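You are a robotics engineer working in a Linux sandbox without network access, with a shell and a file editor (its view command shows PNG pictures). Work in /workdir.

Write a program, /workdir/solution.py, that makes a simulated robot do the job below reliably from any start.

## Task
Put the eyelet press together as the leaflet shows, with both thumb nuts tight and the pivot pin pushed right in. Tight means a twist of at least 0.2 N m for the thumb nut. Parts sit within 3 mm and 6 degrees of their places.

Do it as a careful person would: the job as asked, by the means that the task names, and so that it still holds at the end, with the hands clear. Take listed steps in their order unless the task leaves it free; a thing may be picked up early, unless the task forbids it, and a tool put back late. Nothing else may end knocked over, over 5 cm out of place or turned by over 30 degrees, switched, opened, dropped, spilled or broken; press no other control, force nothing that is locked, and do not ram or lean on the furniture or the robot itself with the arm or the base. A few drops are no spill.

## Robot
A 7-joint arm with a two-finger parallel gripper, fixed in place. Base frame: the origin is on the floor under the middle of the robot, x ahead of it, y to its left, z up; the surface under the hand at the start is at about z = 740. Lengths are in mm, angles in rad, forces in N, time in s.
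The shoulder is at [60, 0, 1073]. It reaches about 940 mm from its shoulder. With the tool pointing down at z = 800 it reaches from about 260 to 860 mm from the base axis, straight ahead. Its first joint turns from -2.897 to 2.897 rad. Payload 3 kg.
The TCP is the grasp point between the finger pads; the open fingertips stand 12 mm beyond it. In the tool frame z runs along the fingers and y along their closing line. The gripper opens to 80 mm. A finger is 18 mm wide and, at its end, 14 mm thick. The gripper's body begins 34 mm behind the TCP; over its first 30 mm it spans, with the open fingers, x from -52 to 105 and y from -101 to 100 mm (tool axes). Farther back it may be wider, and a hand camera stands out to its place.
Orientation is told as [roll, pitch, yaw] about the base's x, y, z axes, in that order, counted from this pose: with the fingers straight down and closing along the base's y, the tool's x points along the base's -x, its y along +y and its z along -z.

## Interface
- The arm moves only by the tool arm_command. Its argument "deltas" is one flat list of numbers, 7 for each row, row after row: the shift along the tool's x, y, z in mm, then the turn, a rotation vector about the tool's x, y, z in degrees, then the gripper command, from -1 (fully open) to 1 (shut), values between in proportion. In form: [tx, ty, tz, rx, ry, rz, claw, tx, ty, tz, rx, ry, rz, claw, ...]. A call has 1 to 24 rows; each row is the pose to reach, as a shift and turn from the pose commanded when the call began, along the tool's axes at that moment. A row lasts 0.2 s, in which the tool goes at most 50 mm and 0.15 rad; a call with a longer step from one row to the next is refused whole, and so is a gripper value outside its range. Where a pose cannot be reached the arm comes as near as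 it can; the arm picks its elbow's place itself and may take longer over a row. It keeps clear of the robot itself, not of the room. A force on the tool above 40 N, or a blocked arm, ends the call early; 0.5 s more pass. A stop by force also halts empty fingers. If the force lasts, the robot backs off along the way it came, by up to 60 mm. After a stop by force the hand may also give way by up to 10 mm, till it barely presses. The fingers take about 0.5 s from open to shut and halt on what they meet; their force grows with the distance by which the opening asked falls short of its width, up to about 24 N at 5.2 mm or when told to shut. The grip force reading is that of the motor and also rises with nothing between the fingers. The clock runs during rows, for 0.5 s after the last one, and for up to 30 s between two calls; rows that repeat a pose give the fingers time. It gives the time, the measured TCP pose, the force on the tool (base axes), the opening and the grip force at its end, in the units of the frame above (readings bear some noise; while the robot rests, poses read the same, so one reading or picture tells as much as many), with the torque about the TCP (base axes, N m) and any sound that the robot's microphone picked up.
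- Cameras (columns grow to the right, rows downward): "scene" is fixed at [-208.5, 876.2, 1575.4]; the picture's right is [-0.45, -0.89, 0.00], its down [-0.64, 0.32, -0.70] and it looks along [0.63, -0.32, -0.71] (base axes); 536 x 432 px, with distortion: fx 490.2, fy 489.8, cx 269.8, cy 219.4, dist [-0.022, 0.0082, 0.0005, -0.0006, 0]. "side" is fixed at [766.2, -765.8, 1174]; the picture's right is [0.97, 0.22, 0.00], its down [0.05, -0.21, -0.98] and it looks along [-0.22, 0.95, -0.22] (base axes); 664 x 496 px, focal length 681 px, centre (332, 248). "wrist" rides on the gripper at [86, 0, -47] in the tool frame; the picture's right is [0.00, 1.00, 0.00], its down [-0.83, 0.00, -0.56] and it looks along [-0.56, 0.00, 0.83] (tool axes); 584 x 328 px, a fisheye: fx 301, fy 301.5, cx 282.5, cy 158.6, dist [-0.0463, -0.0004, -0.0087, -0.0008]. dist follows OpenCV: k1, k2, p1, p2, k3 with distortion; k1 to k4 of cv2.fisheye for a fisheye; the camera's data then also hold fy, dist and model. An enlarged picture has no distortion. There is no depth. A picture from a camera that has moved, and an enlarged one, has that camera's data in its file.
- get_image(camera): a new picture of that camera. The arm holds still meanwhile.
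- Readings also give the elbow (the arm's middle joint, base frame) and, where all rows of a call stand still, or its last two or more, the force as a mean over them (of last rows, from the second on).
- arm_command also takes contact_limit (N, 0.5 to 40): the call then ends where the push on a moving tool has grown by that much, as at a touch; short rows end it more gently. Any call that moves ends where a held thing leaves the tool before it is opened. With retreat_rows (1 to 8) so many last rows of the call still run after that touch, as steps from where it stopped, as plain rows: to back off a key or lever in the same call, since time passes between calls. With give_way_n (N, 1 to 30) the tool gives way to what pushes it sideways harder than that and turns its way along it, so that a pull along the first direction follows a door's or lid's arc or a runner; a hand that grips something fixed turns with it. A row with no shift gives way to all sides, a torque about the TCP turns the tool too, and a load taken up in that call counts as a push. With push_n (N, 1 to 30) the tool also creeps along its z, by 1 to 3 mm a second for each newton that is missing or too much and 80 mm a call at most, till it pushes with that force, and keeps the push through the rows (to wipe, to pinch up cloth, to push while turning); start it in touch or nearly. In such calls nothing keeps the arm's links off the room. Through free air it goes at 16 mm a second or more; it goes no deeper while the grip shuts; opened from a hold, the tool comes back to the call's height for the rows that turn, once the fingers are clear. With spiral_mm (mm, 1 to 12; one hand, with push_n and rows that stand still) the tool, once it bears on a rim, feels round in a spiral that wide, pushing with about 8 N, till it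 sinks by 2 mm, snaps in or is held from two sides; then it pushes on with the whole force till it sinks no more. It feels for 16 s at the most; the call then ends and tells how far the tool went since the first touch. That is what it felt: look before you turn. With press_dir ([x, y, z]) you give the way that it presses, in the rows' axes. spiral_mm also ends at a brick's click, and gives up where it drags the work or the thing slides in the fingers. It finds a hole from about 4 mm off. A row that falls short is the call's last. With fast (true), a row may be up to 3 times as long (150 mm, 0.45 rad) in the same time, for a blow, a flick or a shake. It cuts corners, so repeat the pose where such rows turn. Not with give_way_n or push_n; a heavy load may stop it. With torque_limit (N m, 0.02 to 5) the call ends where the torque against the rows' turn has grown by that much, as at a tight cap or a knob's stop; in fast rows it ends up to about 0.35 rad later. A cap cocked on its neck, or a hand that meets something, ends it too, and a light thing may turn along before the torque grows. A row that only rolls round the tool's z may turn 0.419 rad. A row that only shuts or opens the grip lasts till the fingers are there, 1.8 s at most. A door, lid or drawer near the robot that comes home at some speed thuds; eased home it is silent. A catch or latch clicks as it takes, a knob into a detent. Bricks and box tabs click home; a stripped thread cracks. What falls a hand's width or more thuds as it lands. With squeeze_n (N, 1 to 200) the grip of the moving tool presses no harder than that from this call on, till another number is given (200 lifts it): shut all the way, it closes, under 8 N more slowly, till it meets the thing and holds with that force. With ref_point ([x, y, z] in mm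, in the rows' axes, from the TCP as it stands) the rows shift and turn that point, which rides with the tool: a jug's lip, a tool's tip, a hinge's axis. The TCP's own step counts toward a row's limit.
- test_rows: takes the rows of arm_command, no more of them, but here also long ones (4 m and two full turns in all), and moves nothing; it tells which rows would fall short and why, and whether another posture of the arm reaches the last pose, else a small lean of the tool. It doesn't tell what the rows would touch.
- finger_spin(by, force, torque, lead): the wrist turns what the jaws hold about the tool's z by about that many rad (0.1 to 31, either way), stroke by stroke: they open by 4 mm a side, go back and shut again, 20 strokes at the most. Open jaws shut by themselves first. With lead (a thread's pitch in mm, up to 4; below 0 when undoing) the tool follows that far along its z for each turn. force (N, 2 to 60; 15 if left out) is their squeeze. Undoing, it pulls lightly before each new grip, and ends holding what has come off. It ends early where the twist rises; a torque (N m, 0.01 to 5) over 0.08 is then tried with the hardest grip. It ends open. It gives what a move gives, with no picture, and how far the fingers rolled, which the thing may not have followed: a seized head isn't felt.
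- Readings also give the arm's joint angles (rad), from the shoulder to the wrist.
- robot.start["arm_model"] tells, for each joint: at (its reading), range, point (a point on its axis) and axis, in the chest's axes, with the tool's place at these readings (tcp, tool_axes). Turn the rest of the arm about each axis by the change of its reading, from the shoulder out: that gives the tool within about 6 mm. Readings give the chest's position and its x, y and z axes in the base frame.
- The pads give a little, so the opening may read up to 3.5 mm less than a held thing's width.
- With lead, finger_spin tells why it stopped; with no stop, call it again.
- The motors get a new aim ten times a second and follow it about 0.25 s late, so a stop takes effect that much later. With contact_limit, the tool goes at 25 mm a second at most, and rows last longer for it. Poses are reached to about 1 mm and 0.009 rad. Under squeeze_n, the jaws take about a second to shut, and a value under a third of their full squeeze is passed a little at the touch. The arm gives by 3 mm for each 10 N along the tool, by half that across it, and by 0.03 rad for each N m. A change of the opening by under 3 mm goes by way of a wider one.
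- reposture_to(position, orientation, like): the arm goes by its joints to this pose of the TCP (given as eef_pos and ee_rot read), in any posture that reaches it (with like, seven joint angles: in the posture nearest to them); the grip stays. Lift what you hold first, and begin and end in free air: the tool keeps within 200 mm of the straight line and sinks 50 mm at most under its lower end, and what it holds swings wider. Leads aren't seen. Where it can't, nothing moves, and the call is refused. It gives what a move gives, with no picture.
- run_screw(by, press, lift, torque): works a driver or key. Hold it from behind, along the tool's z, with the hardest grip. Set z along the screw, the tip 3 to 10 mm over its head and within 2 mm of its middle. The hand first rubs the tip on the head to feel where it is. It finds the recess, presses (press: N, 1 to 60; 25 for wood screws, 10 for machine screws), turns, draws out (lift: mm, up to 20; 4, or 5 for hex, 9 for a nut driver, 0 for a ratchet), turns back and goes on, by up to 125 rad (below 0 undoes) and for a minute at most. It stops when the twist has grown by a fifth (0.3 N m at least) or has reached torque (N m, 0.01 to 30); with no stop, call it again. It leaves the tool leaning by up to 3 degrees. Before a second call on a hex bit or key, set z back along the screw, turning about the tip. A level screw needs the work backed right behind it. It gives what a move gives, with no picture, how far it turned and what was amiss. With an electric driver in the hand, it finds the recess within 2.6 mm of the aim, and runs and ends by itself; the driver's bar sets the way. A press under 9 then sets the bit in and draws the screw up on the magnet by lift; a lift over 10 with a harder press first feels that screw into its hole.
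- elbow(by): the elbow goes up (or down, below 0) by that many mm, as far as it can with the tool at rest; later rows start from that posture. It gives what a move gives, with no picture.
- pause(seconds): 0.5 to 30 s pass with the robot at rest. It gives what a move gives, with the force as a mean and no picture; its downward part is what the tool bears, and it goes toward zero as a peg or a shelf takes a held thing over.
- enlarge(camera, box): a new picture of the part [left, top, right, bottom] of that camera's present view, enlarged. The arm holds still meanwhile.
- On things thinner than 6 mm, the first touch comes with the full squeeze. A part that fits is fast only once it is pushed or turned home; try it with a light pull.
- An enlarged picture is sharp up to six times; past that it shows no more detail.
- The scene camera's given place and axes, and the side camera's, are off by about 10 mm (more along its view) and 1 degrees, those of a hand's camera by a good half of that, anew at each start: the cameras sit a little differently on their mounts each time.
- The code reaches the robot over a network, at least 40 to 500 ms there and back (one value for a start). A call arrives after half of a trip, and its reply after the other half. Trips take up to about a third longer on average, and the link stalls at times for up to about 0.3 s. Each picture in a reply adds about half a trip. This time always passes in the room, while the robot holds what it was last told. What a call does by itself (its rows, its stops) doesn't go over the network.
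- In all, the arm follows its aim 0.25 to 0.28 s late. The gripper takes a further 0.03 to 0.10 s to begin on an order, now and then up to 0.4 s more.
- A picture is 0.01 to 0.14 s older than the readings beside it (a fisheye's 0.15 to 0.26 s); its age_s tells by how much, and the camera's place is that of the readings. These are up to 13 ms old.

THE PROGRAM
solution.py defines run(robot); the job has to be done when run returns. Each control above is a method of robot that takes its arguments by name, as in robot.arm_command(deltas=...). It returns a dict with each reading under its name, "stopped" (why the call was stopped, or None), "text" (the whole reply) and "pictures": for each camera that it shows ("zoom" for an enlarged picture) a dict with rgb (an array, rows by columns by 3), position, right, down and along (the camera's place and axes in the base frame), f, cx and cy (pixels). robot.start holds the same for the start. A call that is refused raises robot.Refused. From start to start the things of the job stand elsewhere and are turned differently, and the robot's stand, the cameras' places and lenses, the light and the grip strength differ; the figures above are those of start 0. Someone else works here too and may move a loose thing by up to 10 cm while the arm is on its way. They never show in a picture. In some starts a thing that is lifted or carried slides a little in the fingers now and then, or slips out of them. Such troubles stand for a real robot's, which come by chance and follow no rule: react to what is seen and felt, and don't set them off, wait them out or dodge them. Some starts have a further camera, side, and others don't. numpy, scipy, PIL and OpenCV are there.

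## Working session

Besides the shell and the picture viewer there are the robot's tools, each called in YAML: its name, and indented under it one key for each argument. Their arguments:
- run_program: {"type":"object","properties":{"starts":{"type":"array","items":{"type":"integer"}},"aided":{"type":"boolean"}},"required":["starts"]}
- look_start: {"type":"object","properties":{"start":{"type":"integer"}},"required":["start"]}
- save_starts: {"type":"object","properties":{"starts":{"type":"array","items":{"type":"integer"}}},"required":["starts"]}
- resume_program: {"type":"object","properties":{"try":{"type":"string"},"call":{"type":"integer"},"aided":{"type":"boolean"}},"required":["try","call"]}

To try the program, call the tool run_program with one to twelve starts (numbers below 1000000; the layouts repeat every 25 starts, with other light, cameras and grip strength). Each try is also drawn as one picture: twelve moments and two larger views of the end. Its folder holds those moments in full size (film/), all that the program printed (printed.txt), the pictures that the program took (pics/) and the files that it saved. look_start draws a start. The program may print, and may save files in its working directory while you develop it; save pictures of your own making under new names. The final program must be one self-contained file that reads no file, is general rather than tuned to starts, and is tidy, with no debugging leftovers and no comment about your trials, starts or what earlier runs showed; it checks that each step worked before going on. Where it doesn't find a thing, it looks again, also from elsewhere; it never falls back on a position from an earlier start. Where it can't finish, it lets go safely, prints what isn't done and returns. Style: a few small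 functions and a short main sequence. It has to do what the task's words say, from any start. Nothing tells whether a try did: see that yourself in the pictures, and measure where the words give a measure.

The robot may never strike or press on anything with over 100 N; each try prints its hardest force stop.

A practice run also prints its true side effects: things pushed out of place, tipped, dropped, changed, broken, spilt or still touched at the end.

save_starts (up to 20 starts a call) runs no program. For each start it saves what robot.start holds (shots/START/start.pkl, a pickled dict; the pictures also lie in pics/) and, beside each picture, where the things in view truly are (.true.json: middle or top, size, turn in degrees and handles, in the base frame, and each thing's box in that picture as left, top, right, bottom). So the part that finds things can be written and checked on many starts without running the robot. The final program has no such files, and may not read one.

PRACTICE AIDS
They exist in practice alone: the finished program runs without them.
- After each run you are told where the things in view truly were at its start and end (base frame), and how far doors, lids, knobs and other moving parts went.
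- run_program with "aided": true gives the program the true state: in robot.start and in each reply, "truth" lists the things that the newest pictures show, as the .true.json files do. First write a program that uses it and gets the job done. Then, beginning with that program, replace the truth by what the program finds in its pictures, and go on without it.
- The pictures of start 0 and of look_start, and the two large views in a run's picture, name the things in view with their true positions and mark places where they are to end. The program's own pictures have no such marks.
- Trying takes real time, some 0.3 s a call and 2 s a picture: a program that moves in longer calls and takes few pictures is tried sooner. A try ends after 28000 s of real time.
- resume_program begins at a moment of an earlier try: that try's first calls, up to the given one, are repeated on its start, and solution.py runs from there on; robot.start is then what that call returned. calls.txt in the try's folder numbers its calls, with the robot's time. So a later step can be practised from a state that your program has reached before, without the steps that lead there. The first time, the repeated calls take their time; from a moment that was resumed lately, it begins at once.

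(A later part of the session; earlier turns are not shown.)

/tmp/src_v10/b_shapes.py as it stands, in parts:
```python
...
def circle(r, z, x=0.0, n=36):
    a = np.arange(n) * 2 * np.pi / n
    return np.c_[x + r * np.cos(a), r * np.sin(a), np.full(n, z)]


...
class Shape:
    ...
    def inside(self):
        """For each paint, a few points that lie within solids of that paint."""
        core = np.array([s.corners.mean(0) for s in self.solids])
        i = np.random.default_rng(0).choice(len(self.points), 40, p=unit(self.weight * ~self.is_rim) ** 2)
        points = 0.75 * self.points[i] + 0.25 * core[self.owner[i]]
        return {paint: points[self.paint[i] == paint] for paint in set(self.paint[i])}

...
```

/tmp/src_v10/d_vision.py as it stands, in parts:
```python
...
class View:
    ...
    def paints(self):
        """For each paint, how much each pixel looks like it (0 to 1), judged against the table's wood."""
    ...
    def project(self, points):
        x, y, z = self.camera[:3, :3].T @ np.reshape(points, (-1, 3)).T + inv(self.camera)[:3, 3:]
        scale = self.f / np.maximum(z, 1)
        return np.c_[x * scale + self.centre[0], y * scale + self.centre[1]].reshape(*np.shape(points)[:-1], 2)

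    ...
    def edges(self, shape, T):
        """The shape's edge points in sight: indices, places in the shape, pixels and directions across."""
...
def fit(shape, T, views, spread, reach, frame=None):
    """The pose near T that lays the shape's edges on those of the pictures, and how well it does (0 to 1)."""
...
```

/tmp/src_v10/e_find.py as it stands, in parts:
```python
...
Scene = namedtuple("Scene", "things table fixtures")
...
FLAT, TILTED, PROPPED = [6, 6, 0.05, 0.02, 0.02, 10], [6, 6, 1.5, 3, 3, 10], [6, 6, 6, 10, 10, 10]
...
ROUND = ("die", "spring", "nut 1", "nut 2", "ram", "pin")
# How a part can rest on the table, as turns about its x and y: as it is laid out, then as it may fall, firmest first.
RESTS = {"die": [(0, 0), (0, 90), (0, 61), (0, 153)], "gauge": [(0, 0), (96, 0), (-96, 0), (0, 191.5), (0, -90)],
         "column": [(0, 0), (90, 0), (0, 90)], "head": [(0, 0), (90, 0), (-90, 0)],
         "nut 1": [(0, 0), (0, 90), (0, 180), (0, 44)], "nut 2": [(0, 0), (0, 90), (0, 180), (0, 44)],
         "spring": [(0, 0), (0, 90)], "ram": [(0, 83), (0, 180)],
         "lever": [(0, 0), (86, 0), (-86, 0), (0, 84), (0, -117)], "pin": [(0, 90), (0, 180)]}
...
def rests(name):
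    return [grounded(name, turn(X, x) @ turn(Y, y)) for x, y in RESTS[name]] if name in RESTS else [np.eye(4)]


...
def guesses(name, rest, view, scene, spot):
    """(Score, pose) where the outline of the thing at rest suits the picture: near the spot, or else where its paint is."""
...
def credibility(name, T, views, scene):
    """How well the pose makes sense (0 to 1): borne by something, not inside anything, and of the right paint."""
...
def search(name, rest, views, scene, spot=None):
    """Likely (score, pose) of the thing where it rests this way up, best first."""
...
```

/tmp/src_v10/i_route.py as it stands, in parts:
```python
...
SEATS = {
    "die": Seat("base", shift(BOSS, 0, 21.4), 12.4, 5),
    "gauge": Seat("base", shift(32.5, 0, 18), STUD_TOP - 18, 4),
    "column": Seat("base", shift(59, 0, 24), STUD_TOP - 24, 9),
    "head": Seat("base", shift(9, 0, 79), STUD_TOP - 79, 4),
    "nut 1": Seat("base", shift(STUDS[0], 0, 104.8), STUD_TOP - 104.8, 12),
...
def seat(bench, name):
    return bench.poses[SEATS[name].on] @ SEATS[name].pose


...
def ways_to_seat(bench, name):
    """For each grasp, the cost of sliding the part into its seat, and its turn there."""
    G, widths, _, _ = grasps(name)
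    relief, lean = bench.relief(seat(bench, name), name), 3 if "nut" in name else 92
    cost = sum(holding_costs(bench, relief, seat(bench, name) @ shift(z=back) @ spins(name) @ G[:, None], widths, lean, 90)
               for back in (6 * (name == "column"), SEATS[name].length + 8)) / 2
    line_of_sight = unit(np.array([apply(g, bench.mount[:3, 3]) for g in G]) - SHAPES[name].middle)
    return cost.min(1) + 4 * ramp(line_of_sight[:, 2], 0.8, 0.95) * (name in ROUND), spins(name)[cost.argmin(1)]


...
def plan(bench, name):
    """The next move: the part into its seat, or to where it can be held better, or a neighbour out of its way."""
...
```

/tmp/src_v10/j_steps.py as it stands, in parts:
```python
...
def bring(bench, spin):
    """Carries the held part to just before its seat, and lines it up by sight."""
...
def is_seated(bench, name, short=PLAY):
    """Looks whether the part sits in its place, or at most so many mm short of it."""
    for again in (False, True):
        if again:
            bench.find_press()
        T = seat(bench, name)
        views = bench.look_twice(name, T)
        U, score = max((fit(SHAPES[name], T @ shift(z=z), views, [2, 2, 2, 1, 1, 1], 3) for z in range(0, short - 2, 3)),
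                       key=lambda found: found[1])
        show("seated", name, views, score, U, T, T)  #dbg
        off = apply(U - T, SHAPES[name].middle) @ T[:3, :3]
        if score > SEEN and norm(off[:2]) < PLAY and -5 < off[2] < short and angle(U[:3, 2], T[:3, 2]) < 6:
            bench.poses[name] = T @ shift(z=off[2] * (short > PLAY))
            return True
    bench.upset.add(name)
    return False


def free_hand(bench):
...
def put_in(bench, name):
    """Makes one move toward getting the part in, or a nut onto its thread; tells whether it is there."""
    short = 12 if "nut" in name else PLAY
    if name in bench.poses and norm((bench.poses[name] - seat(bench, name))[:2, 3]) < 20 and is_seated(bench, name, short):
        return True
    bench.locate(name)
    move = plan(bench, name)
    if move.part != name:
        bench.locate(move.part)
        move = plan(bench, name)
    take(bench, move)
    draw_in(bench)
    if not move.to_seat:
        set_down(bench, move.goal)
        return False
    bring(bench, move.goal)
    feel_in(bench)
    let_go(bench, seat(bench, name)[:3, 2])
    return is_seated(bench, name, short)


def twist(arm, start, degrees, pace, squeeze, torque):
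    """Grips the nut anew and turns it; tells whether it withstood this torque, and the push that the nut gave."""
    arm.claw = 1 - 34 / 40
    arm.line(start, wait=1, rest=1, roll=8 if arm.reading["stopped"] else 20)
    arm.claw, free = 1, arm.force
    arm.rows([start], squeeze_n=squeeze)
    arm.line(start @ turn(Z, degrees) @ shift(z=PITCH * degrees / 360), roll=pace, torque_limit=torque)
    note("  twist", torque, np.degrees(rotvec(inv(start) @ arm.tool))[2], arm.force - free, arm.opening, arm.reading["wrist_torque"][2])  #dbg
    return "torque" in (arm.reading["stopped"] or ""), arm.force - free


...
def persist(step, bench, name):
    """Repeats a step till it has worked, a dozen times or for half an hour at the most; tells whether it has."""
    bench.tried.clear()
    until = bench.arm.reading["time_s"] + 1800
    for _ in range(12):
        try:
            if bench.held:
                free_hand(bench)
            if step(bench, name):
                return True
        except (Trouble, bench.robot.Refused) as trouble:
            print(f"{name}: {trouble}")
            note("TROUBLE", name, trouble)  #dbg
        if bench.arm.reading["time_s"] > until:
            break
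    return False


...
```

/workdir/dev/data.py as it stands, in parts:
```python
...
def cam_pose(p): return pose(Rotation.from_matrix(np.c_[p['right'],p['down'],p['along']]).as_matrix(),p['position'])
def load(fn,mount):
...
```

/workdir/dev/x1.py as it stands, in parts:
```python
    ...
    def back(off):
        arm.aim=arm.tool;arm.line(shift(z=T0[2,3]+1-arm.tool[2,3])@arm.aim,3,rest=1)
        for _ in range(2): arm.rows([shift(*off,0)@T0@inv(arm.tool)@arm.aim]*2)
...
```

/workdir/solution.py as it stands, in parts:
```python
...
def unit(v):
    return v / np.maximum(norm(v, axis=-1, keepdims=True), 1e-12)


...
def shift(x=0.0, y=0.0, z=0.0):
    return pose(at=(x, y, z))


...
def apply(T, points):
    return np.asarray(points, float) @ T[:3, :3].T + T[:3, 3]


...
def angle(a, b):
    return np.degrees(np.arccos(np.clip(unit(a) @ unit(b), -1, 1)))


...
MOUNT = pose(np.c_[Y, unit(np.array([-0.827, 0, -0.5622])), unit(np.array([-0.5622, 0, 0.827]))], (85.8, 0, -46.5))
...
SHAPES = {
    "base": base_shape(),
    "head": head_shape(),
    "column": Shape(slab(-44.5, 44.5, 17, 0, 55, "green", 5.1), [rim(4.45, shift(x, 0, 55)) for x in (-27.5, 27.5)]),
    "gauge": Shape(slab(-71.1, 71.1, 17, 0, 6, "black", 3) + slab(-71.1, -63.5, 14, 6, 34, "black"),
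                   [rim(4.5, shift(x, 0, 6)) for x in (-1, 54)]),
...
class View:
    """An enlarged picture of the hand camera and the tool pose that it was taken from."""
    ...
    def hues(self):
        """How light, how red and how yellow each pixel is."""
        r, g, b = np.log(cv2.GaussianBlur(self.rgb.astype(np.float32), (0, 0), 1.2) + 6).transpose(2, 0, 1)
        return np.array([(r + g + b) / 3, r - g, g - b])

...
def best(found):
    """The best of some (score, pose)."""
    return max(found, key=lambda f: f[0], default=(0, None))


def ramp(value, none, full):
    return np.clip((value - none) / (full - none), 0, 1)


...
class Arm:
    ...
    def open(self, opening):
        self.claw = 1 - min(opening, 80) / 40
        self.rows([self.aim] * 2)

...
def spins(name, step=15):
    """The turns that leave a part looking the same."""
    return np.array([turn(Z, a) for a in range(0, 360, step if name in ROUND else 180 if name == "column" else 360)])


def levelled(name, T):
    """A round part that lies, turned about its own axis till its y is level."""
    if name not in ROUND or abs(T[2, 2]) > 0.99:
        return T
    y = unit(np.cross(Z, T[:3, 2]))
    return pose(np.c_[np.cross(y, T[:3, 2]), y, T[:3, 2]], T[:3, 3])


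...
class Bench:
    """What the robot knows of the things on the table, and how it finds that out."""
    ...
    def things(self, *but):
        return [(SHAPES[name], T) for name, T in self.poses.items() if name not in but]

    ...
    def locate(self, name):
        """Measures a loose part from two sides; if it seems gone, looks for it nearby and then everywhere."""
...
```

View /workdir/m.png

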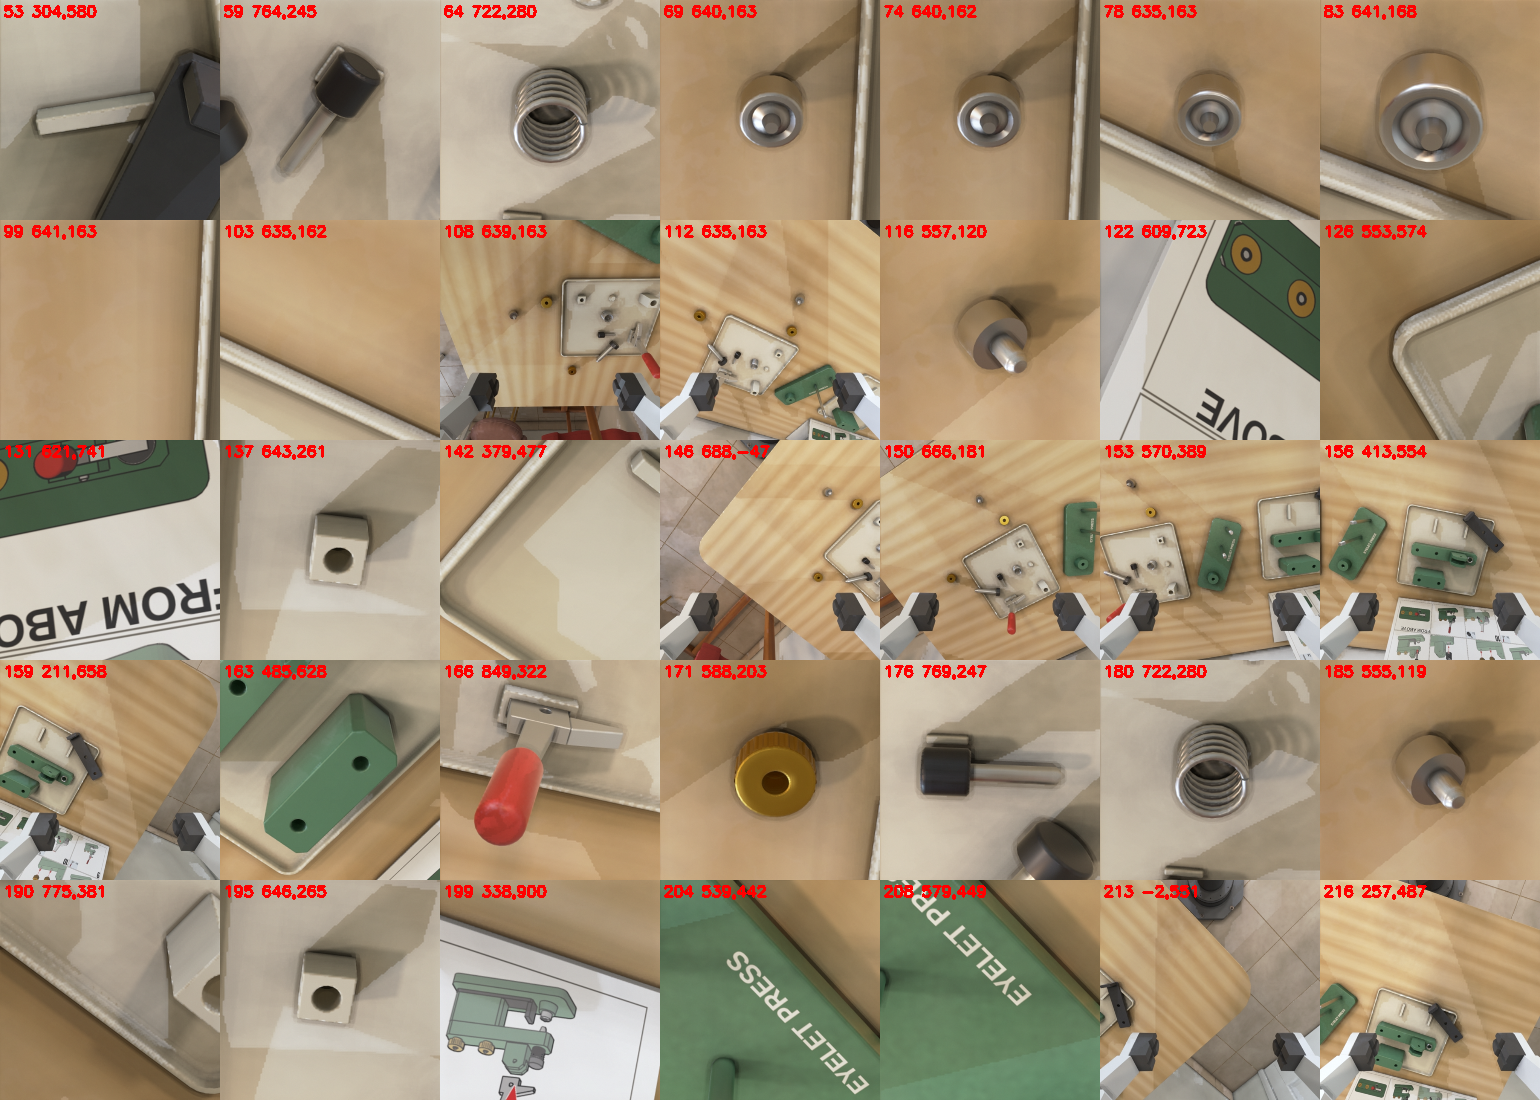

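View /workdir/m2.png

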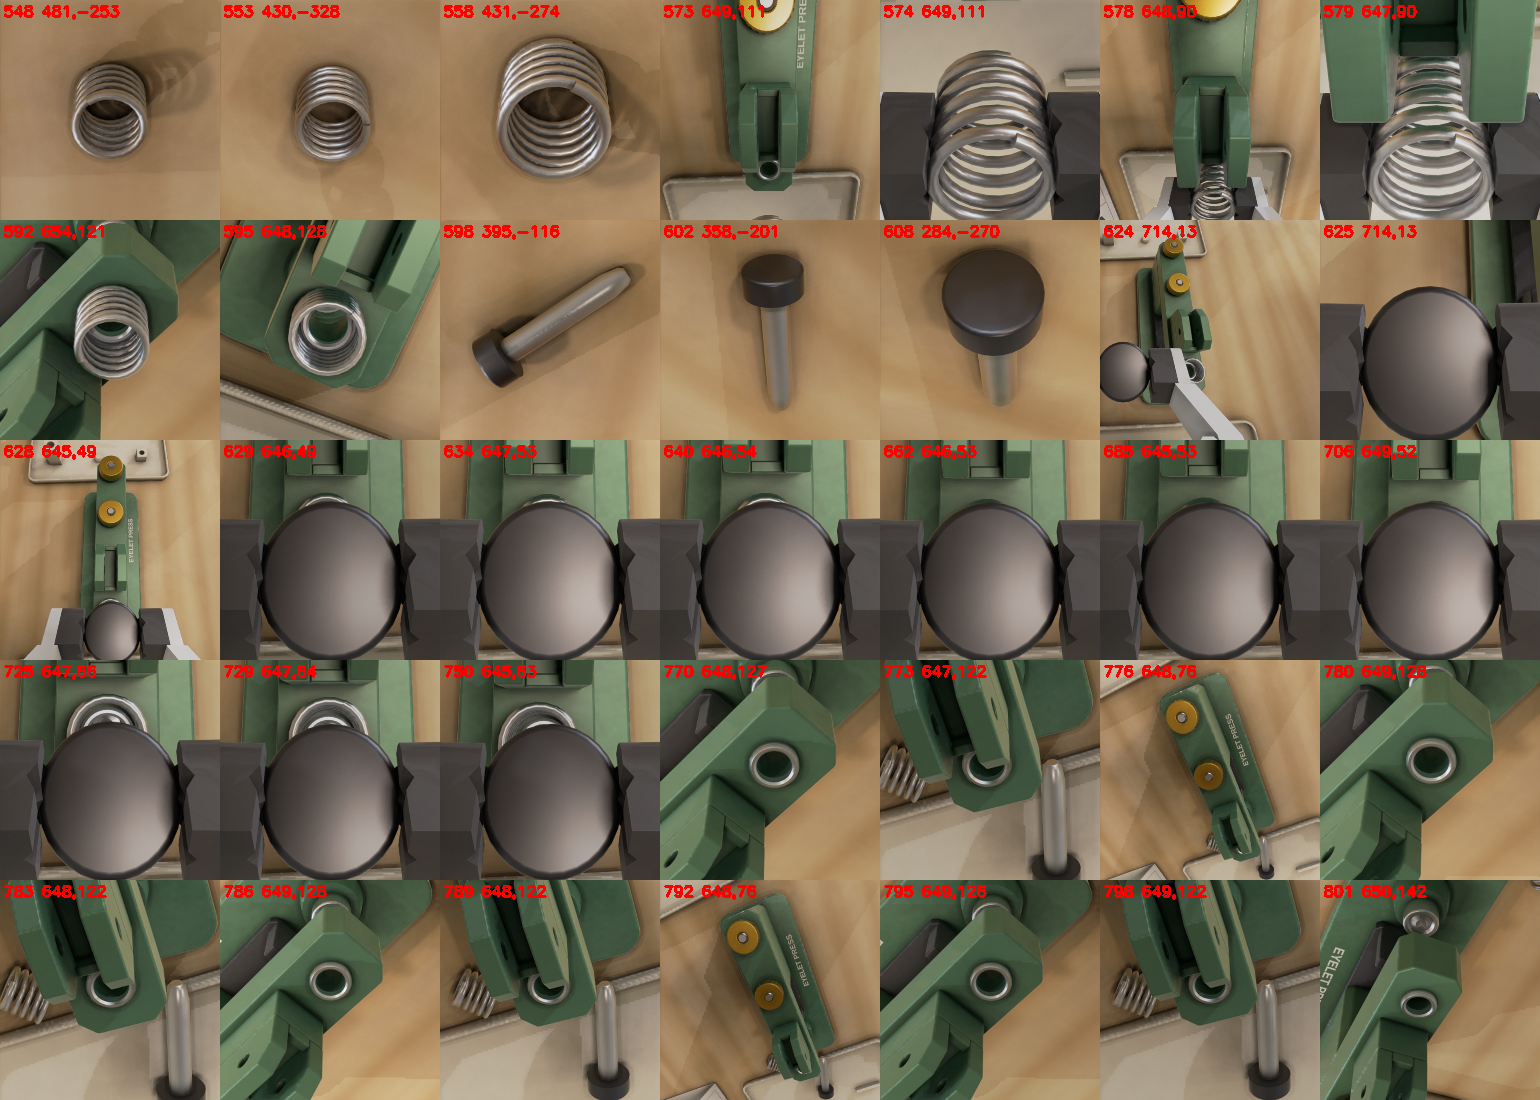

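```bash
cd /workdir && python - <<'EOF'
p='src/e_find.py';s=open(p).read()
s=s.replace('"die": [(0, 0), (0, 90), (0, 61), (0, 153)],','"die": [(0, 0), (0, 90), (0, 61), (0, 153), (0, 180)],')
open(p,'w').write(s)
p='src/i_route.py';s=open(p).read()
s=s.replace('''    line_of_sight = unit(np.array([apply(g, bench.mount[:3, 3]) for g in G]) - SHAPES[name].middle)
    return cost.min(1) + 4 * ramp(line_of_sight[:, 2], 0.8, 0.95) * (name in ROUND), spins(name)[cost.argmin(1)]''','''    # Seen end-on, a round part's tilt is hard to measure, and the ram's head hides its tip.
    end_on = unit(np.array([apply(g, bench.mount[:3, 3]) for g in G]) - SHAPES[name].middle)[:, 2]
    blind = 4 * ramp(end_on, 0.8, 0.95) * (name in ROUND) + 20 * ramp(end_on, 0.94, 0.97) * (name == "ram")
    return cost.min(1) + blind, spins(name)[cost.argmin(1)]''')
open(p,'w').write(s)
p='src/j_steps.py';s=open(p).read()
s=s.replace('''        return True
    bench.locate(name)
''','''        return True
    if name == "ram" and "spring" in bench.upset and not put_back(bench, "spring"):
        return False
    bench.locate(name)
''')
s=s.replace('''    bring(bench, move.goal)
''','''    if name == "ram":
        bench.upset.add("spring")
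    bring(bench, move.goal)
''')
s=s.replace('''def twist(''','''def put_back(bench, name):
    """Looks whether a part that may have been knocked off is still in, and else makes a move toward putting it back."""
    bench.built = [part for part in bench.built if part != name]
    if put_in(bench, name):
        bench.built.append(name)
        bench.upset.discard(name)
    return name in bench.built


def twist(''')
s=s.replace('a dozen times or for half an hour at the most','a dozen times or for a quarter of an hour at the most').replace('"time_s"] + 1800','"time_s"] + 900')
open(p,'w').write(s)
EOF
cat > dev/t33.py <<'EOF'
exec(open('/workdir/dev/data.py').read())
import types,json
FO=pickle.load(open('/workdir/dev/found.pkl','rb'))
def bench(s):
    st=pickle.load(open(f'/workdir/shots/{s}/start.pkl','rb'));b=Bench(types.SimpleNamespace(start=st));b.poses={n:levelled(n,T) for n,T in FO[s].items()};b.table=b.poses['base'][2,3]
    b.on_table += [p for name, T in b.poses.items() for p in apply(T, SHAPES[name].corners[::3])];return b
def chain(b,n):
    for k in range(5):
        m=plan(b,n);B=seat(b,n)@m.goal if m.to_seat else m.goal
        print(' ',m.part,m.to_seat,'lean',round(angle((m.start@m.grasp)[:3,2],-Z)),round(angle((B@m.grasp)[:3,2],-Z)),'tilt',round(angle(B[:3,2],Z)),B[:3,3].round(),'endon',unit(apply(m.grasp,MOUNT[:3,3])-SHAPES[n].middle)[2].round(3),flush=True)
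        b.poses[m.part]=levelled(m.part,B)
        if m.to_seat: break
if sys.argv[1]=='ram':
    for s in (12,2):
        b=bench(s);print(s)
        for n in list(SEATS)[:7]: b.poses[n]=seat(b,n);b.built.append(n)
        chain(b,'ram')
else:
    b=bench(18);d='/workdir/runs/040_start143/pics/'
    def view(n,wide=False):
        j=json.load(open(f'{d}{n:03}_zoom.json'));j['rgb']=cv2.imread(f'{d}{n:03}_zoom.png')[...,::-1].copy();v=View(j,cam_pose(j)@inv(MOUNT),MOUNT,b.wood,wide=wide);v.screens=[];return v,j
    b.wood[:]=np.median([view(n,True)[0].hues[:,::4,::4] for n in (108,112,150)],(0,2,3))
    for n in (74,78,116,185):
        v,j=view(n);p,a=np.array(j['position']),np.array(j['along']);spot=p+a*(754-p[2])/a[2];sc=Scene([],740,b.things("leaflet",*RESTS))
        print(n,[round(float(best(search('die',rests('die')[k],[v],sc,spot))[0]),2) for k in (0,4)],flush=True)
    b.poses['die']=shift(551,115,b.table)@rests('die')[4];chain(b,'die')
EOF
export OMP_NUM_THREADS=1; (timeout 90 python dev/t33.py ram > /tmp/a.txt 2>&1 & timeout 90 python dev/t33.py die > /tmp/b.txt 2>&1; wait); cat /tmp/a.txt /tmp/b.txt; python build.py; sed -n '/^def put_in/,/^def twist/p' solution.py
```

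```text
12
  ram True lean 12 90 tilt 0 [651. 125. 866.] endon 0.911
2
  ram False lean 3 3 tilt 83 [595. 107. 752.] endon -0.55
  ram True lean 53 30 tilt 0 [866.  30. 865.] endon 0.395
74 [0.33, 0.35]
78 [0.35, 0.32]
116 [0.04, 0.16]
185 [0.04, 0.16]
  die False lean 20 45 tilt 115 [452. 214. 759.] endon -0.164
  die False lean 7 20 tilt 90 [450. 218. 749.] endon 0.643
  die True lean 50 40 tilt 0 [651. 448. 760.] endon -0.049
1668 lines
def put_in(bench, name):
    """Makes one move toward getting the part in, or a nut onto its thread; tells whether it is there."""
    short = 12 if "nut" in name else PLAY
    if name in bench.poses and norm((bench.poses[name] - seat(bench, name))[:2, 3]) < 20 and is_seated(bench, name, short):
        return True
    if name == "ram" and "spring" in bench.upset and not put_back(bench, "spring"):
        return False
    bench.locate(name)
    move = plan(bench, name)
    if move.part != name:
        bench.locate(move.part)
        move = plan(bench, name)
    take(bench, move)
    draw_in(bench)
    if not move.to_seat:
        set_down(bench, move.goal)
        return False
    if name == "ram":
        bench.upset.add("spring")
    bring(bench, move.goal)
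    feel_in(bench)
    let_go(bench, seat(bench, name)[:3, 2])
    return is_seated(bench, name, short)


def put_back(bench, name):
    """Looks whether a part that may have been knocked off is still in, and else makes a move toward putting it back."""
    bench.built = [part for part in bench.built if part != name]
    if put_in(bench, name):
        bench.built.append(name)
        bench.upset.discard(name)
    return name in bench.built


def twist(arm, start, degrees, pace, squeeze, torque):
```

```bash
cd /workdir && grep -n '"die"' -A3 src/c_models.py | cut -c1-200; grep -n "steel" src/d_vision.py src/b_shapes.py | cut -c1-220; grep -n "inside" src/b_shapes.py | cut -c1-200; python - <<'EOF'
s=open('/workdir/dev/t33.py').read()
s=s[:s.index("        print(n,[round")]+'''        out=[]
        for k in (0,4):
            g=guesses('die',rests('die')[k],v,sc,spot);F=[fit(SHAPES['die'],shift(z=740-apply(T,SHAPES['die'].corners)[:,2].min())@T,[v],TILTED,3) for _,T in g[:8]];T,s=max(F,key=lambda f:f[1])
            out.append((round(float(s),2),round(float(credibility('die',T,[v],sc)),2)))
            im=v.rgb[...,::-1].copy()
            for q in v.edges(SHAPES['die'],T)[2]: cv2.circle(im,tuple(q.astype(int)),2,(255,0,255),-1)
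            for q in v.project(apply(T,SHAPES['die'].inside['steel'])): cv2.circle(im,tuple(q.astype(int)),2,(0,255,0),-1)
            IM.append(cv2.resize(im,(300,300)))
        IM.append(cv2.resize(np.dstack([(v.paints['steel']*255).astype(np.uint8)]*3),(300,300)))
        print(n,out,flush=True)
    cv2.imwrite('/workdir/m.png',np.vstack([np.hstack(IM[:3]),np.hstack(IM[6:9])]))
'''
open('/workdir/dev/t34.py','w').write('IM=[]\n'+s)
EOF
export OMP_NUM_THREADS=1; timeout 60 python dev/t34.py die
```

```text
87:    "die": Shape(lathe([(10, 12.4), (10, 25.1)], "steel", bevel=1) + lathe([(2.5, 0), (3.9, 1.5), (3.9, 12.4)], "steel")
88-                 + lathe([(2.8, 25.1), (2, 29.1)], "steel", bevel=0), [rim(7.5, shift(z=25.1))], 1),
89-    "spring": Shape(lathe([(11.6, 0), (11.6, 21.3)], "steel", bevel=1), [rim(9.5, shift(z=21.3))], 1),
90-    "narrow tray": tray_shape(110, [(-65, 75, 10.5, 10.5, 44), (-65, -75, 9, 9, 20), (-65, 0, 7, 7, 12),
src/d_vision.py:36:                "cream": pale * ramp(light, -0.6, -0.2), "steel": pale * ramp(grain, 0.01, 0.09),
104:    def inside(self):
74 [(0.45, 1.0), (0.35, 1.0)]
78 [(0.45, 1.0), (0.31, 1.0)]
116 [(0.14, 0.34), (0.12, 0.29)]
185 [(0.13, 0.36), (0.13, 1.0)]
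```

View /workdir/m.png

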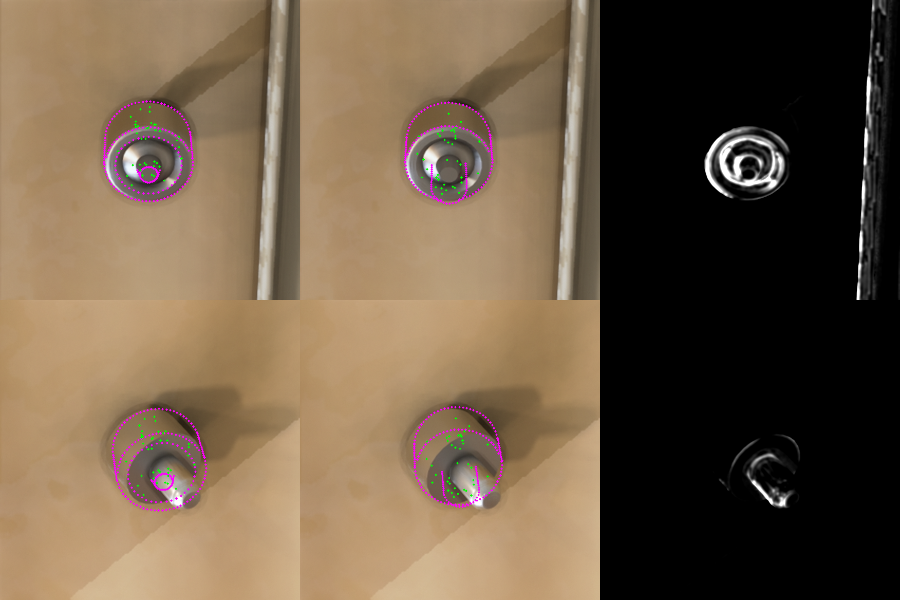

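```bash
cd /workdir; ls; grep -n "RESTS" -A8 src/e_find.py | head -60; diff <(cat /tmp/final_v3.py) solution.py
```

```text
build.py
dev
m.png
m2.png
m3.png
mont.py
pics
runs
shots
solution.py
src
start0
tl.py
tl2.py
19:RESTS = {"die": [(0, 0), (0, 90), (0, 61), (0, 153), (0, 180)], "gauge": [(0, 0), (96, 0), (-96, 0), (0, 191.5), (0, -90)],
20-         "column": [(0, 0), (90, 0), (0, 90)], "head": [(0, 0), (90, 0), (-90, 0)],
21-         "nut 1": [(0, 0), (0, 90), (0, 180), (0, 44)], "nut 2": [(0, 0), (0, 90), (0, 180), (0, 44)],
22-         "spring": [(0, 0), (0, 90)], "ram": [(0, 83), (0, 180)],
23-         "lever": [(0, 0), (86, 0), (-86, 0), (0, 84), (0, -117)], "pin": [(0, 90), (0, 180)]}
24-
25-
26-def grounded(name, T):
27-    return shift(z=-apply(T, SHAPES[name].corners)[:, 2].min()) @ T
--
31:    return [grounded(name, turn(X, x) @ turn(Y, y)) for x, y in RESTS[name]] if name in RESTS else [np.eye(4)]
32-
33-
34-def edge_map(view, blur):
35-    """The direction of the picture's edges as a doubled angle, spread over so many pixels."""
36-    gy, gx = np.gradient(view.tone, axis=(0, 1))
37-    power = np.sum(gx * gx + gy * gy, 2)
38-    doubled = np.dstack([np.sum(gx * gx - gy * gy, 2), np.sum(2 * gx * gy, 2)])
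39-    return cv2.GaussianBlur(doubled / (cv2.blur(power, (5, 5)) + 8e-4)[..., None], (0, 0), blur)
--
69:        places = places[(norm(places[:, :2], axis=1) < 1030) & (name not in RESTS or on_strip(places, scene))]
70-        places = places[view.shows(places)].astype(np.float32)
71-        places = places[::len(places) // 30000 + 1]
72-        edges, eye = edge_map(view, 0.6 * step), 400 * Z
73-    else:
74-        mark, edges, eye = shape.middle, edge_map(view, 5), view.camera[:3, 3] - spot
75-        pixels = view.project(spot) + list(product(range(-112, 113, 8), repeat=2))
76-        places = places_at(view, pixels, apply(rest, mark)[2], scene)
77-    for yaw in range(0, 360, 360 if name in ROUND and abs(rest[2, 2]) > 0.99 else 6) if len(places) else ():
496c496
< RESTS = {"die": [(0, 0), (0, 90), (0, 61), (0, 153)], "gauge": [(0, 0), (96, 0), (-96, 0), (0, 191.5), (0, -90)],
---
> RESTS = {"die": [(0, 0), (0, 90), (0, 61), (0, 153), (0, 180)], "gauge": [(0, 0), (96, 0), (-96, 0), (0, 191.5), (0, -90)],
1300,1301c1300,1303
<     line_of_sight = unit(np.array([apply(g, bench.mount[:3, 3]) for g in G]) - SHAPES[name].middle)
<     return cost.min(1) + 4 * ramp(line_of_sight[:, 2], 0.8, 0.95) * (name in ROUND), spins(name)[cost.argmin(1)]
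---
>     # Seen end-on, a round part's tilt is hard to measure, and the ram's head hides its tip.
>     end_on = unit(np.array([apply(g, bench.mount[:3, 3]) for g in G]) - SHAPES[name].middle)[:, 2]
>     blind = 4 * ramp(end_on, 0.8, 0.95) * (name in ROUND) + 20 * ramp(end_on, 0.94, 0.97) * (name == "ram")
>     return cost.min(1) + blind, spins(name)[cost.argmin(1)]
1574a1577,1578
>     if name == "ram" and "spring" in bench.upset and not put_back(bench, "spring"):
>         return False
1584a1589,1590
>     if name == "ram":
>         bench.upset.add("spring")
1590a1597,1605
> def put_back(bench, name):
>     """Looks whether a part that may have been knocked off is still in, and else makes a move toward putting it back."""
>     bench.built = [part for part in bench.built if part != name]
>     if put_in(bench, name):
>         bench.built.append(name)
>         bench.upset.discard(name)
>     return name in bench.built
> 
> 
1625c1640
<     """Repeats a step till it has worked, a dozen times or for half an hour at the most; tells whether it has."""
---
>     """Repeats a step till it has worked, a dozen times or for a quarter of an hour at the most; tells whether it has."""
1627c1642
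<     until = bench.arm.reading["time_s"] + 1800
---
>     until = bench.arm.reading["time_s"] + 900
```

```bash
cd /workdir; sed -i 's/(0, 61), (0, 153), (0, 180)\], "gauge"/(0, 61), (0, 153)], "gauge"/' src/e_find.py; python build.py; diff /tmp/final_v3.py solution.py | grep -c '^[<>]'; python -c "import solution; print('ok')"; sed -n 1565,1690p solution.py; ls -ld --time-style=full-iso runs/* | tail -75 | awk '{print $7,$9}' | cut -c1-8,19- | paste - - - -
```

```text
1668 lines
23
ok
        return
    if norm((inv(seat(bench, name)) @ T)[:2, 3]) < 15 and -10 < height(bench) < SEATS[name].length + 10:
        pull(bench, (SEATS[name].length + 10 - height(bench)) * seat(bench, name)[:3, 2], give_way_n=2)
    costs, places = ways_to_rest(bench, name, inv(bench.hold)[None], np.array([arm.load]), range(len(RESTS[name])), True)
    set_down(bench, places[0, costs.argmin()])


def put_in(bench, name):
    """Makes one move toward getting the part in, or a nut onto its thread; tells whether it is there."""
    short = 12 if "nut" in name else PLAY
    if name in bench.poses and norm((bench.poses[name] - seat(bench, name))[:2, 3]) < 20 and is_seated(bench, name, short):
        return True
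    if name == "ram" and "spring" in bench.upset and not put_back(bench, "spring"):
        return False
    bench.locate(name)
    move = plan(bench, name)
    if move.part != name:
        bench.locate(move.part)
        move = plan(bench, name)
    take(bench, move)
    draw_in(bench)
    if not move.to_seat:
        set_down(bench, move.goal)
        return False
    if name == "ram":
        bench.upset.add("spring")
    bring(bench, move.goal)
    feel_in(bench)
    let_go(bench, seat(bench, name)[:3, 2])
    return is_seated(bench, name, short)


def put_back(bench, name):
    """Looks whether a part that may have been knocked off is still in, and else makes a move toward putting it back."""
    bench.built = [part for part in bench.built if part != name]
    if put_in(bench, name):
        bench.built.append(name)
        bench.upset.discard(name)
    return name in bench.built


def twist(arm, start, degrees, pace, squeeze, torque):
    """Grips the nut anew and turns it; tells whether it withstood this torque, and the push that the nut gave."""
    arm.claw = 1 - 34 / 40
    arm.line(start, wait=1, rest=1, roll=8 if arm.reading["stopped"] else 20)
    arm.claw, free = 1, arm.force
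    arm.rows([start], squeeze_n=squeeze)
    arm.line(start @ turn(Z, degrees) @ shift(z=PITCH * degrees / 360), roll=pace, torque_limit=torque)
    return "torque" in (arm.reading["stopped"] or ""), arm.force - free


def tighten(bench, name):
    """Runs the nut down in strokes that keep the fingers off the lever's bracket; tells whether it is tight."""
    arm, grasp = bench.arm, shift(z=16) @ DOWN
    ends = [arm.postures([bench.poses[name] @ turn(Z, side + a) @ grasp for a in (-54, 0, 54)])[:, 6] for side in (0, 180)]
    nut = bench.poses[name] @ turn(Z, 180 * np.nan_to_num(np.abs(ends - arm.limits[:, 6].mean()).max(1), nan=9).argmin())
    reach_for(bench, Move(name, nut, grasp, 26, (0, 0), 5, None, True))
    start, lowest, arm.load = arm.aim @ turn(Z, -STROKE / 2), (seat(bench, name) @ grasp)[2, 3], 0
    for _ in range(40):
        snug, push = twist(arm, start, STROKE, 15, 12, 0.12)
        if snug:
            break
        start = shift(*0.06 * push[:2], max(-PITCH * STROKE / 360, lowest - start[2, 3])) @ start
    tight, _ = twist(arm, start, 70, 3, 200, 1.1 * TIGHT)
    twist(arm, start, 70, 3, 200, 2 * TIGHT)
    arm.open(36)
    arm.line(shift(z=30) @ arm.aim, 4)
    return tight and is_seated(bench, name)


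def assemble(bench, name):
    return put_in(bench, name) and ("nut" not in name or tighten(bench, name))


def persist(step, bench, name):
    """Repeats a step till it has worked, a dozen times or for a quarter of an hour at the most; tells whether it has."""
    bench.tried.clear()
    until = bench.arm.reading["time_s"] + 900
    for _ in range(12):
        try:
            if bench.held:
                free_hand(bench)
            if step(bench, name):
                return True
        except (Trouble, bench.robot.Refused) as trouble:
            print(f"{name}: {trouble}")
        if bench.arm.reading["time_s"] > until:
            break
    return False


def withdraw(bench, _):
    bench.arm.line(shift(z=max(bench.table + 300 - bench.arm.aim[2, 3], 0)) @ bench.arm.aim, 15)
    return True


def run(robot):
    bench = Bench(robot)
    for name in SEATS:
        if not persist(assemble, bench, name):
            print("Not done:", ", ".join(part for part in SEATS if part not in bench.built))
            break
        bench.built.append(name)
    persist(withdraw, bench, "hand")
06:11:13 runs/023_start98	06:50:38 runs/024_start93	07:42:08 runs/025_start100	07:33:33 runs/025_start101
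07:30:00 runs/025_start102	07:29:18 runs/025_start103	07:27:29 runs/025_start104	07:36:39 runs/025_start105
07:40:08 runs/025_start106	07:30:03 runs/025_start107	07:31:48 runs/025_start108	07:30:21 runs/025_start109
07:28:03 runs/025_start110	07:27:43 runs/025_start111	08:26:59 runs/026_start112	08:18:58 runs/026_start113
08:16:32 runs/026_start114	08:17:12 runs/026_start115	08:11:19 runs/026_start116	08:18:59 runs/026_start117
08:18:29 runs/026_start118	08:21:04 runs/026_start119	08:21:18 runs/026_start120	08:16:31 runs/026_start121
08:20:01 runs/026_start122	08:17:03 runs/026_start123	08:31:46 runs/027_start116	08:33:27 runs/027_start122
09:26:18 runs/032_start1004	09:32:00 runs/032_start1013	09:34:33 runs/032_start1015	09:22:14 runs/032_start1018
09:40:58 runs/032_start1022	09:35:13 runs/032_start1039	09:25:14 runs/032_start1060	09:28:14 runs/032_start112
09:21:50 runs/032_start115	09:37:19 runs/032_start122	09:50:40 runs/033_start1039	09:53:09 runs/034_start1039
10:07:31 runs/035_start1039	10:11:18 runs/036_start1039	11:04:07 runs/037_start124	10:53:45 runs/037_start125
11:01:03 runs/037_start126	11:35:06 runs/037_start127	10:51:35 runs/037_start128	10:52:37 runs/037_start129
10:52:36 runs/037_start130	10:54:04 runs/037_start131	10:50:26 runs/037_start132	10:55:10 runs/037_start133
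10:49:01 runs/037_start134	10:50:25 runs/037_start135	11:51:07 runs/038_start124	11:58:14 runs/038_start125
11:55:10 runs/038_start126	11:51:00 runs/038_start127	12:07:18 runs/039_start116	12:10:20 runs/039_start125
12:06:54 runs/039_start126	12:06:59 runs/039_start127	12:06:31 runs/039_start131	12:47:34 runs/040_start136
13:32:25 runs/040_start137	12:53:23 runs/040_start138	12:47:34 runs/040_start139	12:48:00 runs/040_start140
12:50:08 runs/040_start141	12:52:36 runs/040_start142	13:04:37 runs/040_start143	12:46:10 runs/040_start144
12:50:47 runs/040_start145	12:48:43 runs/040_start146	12:52:09 runs/040_start147	
```

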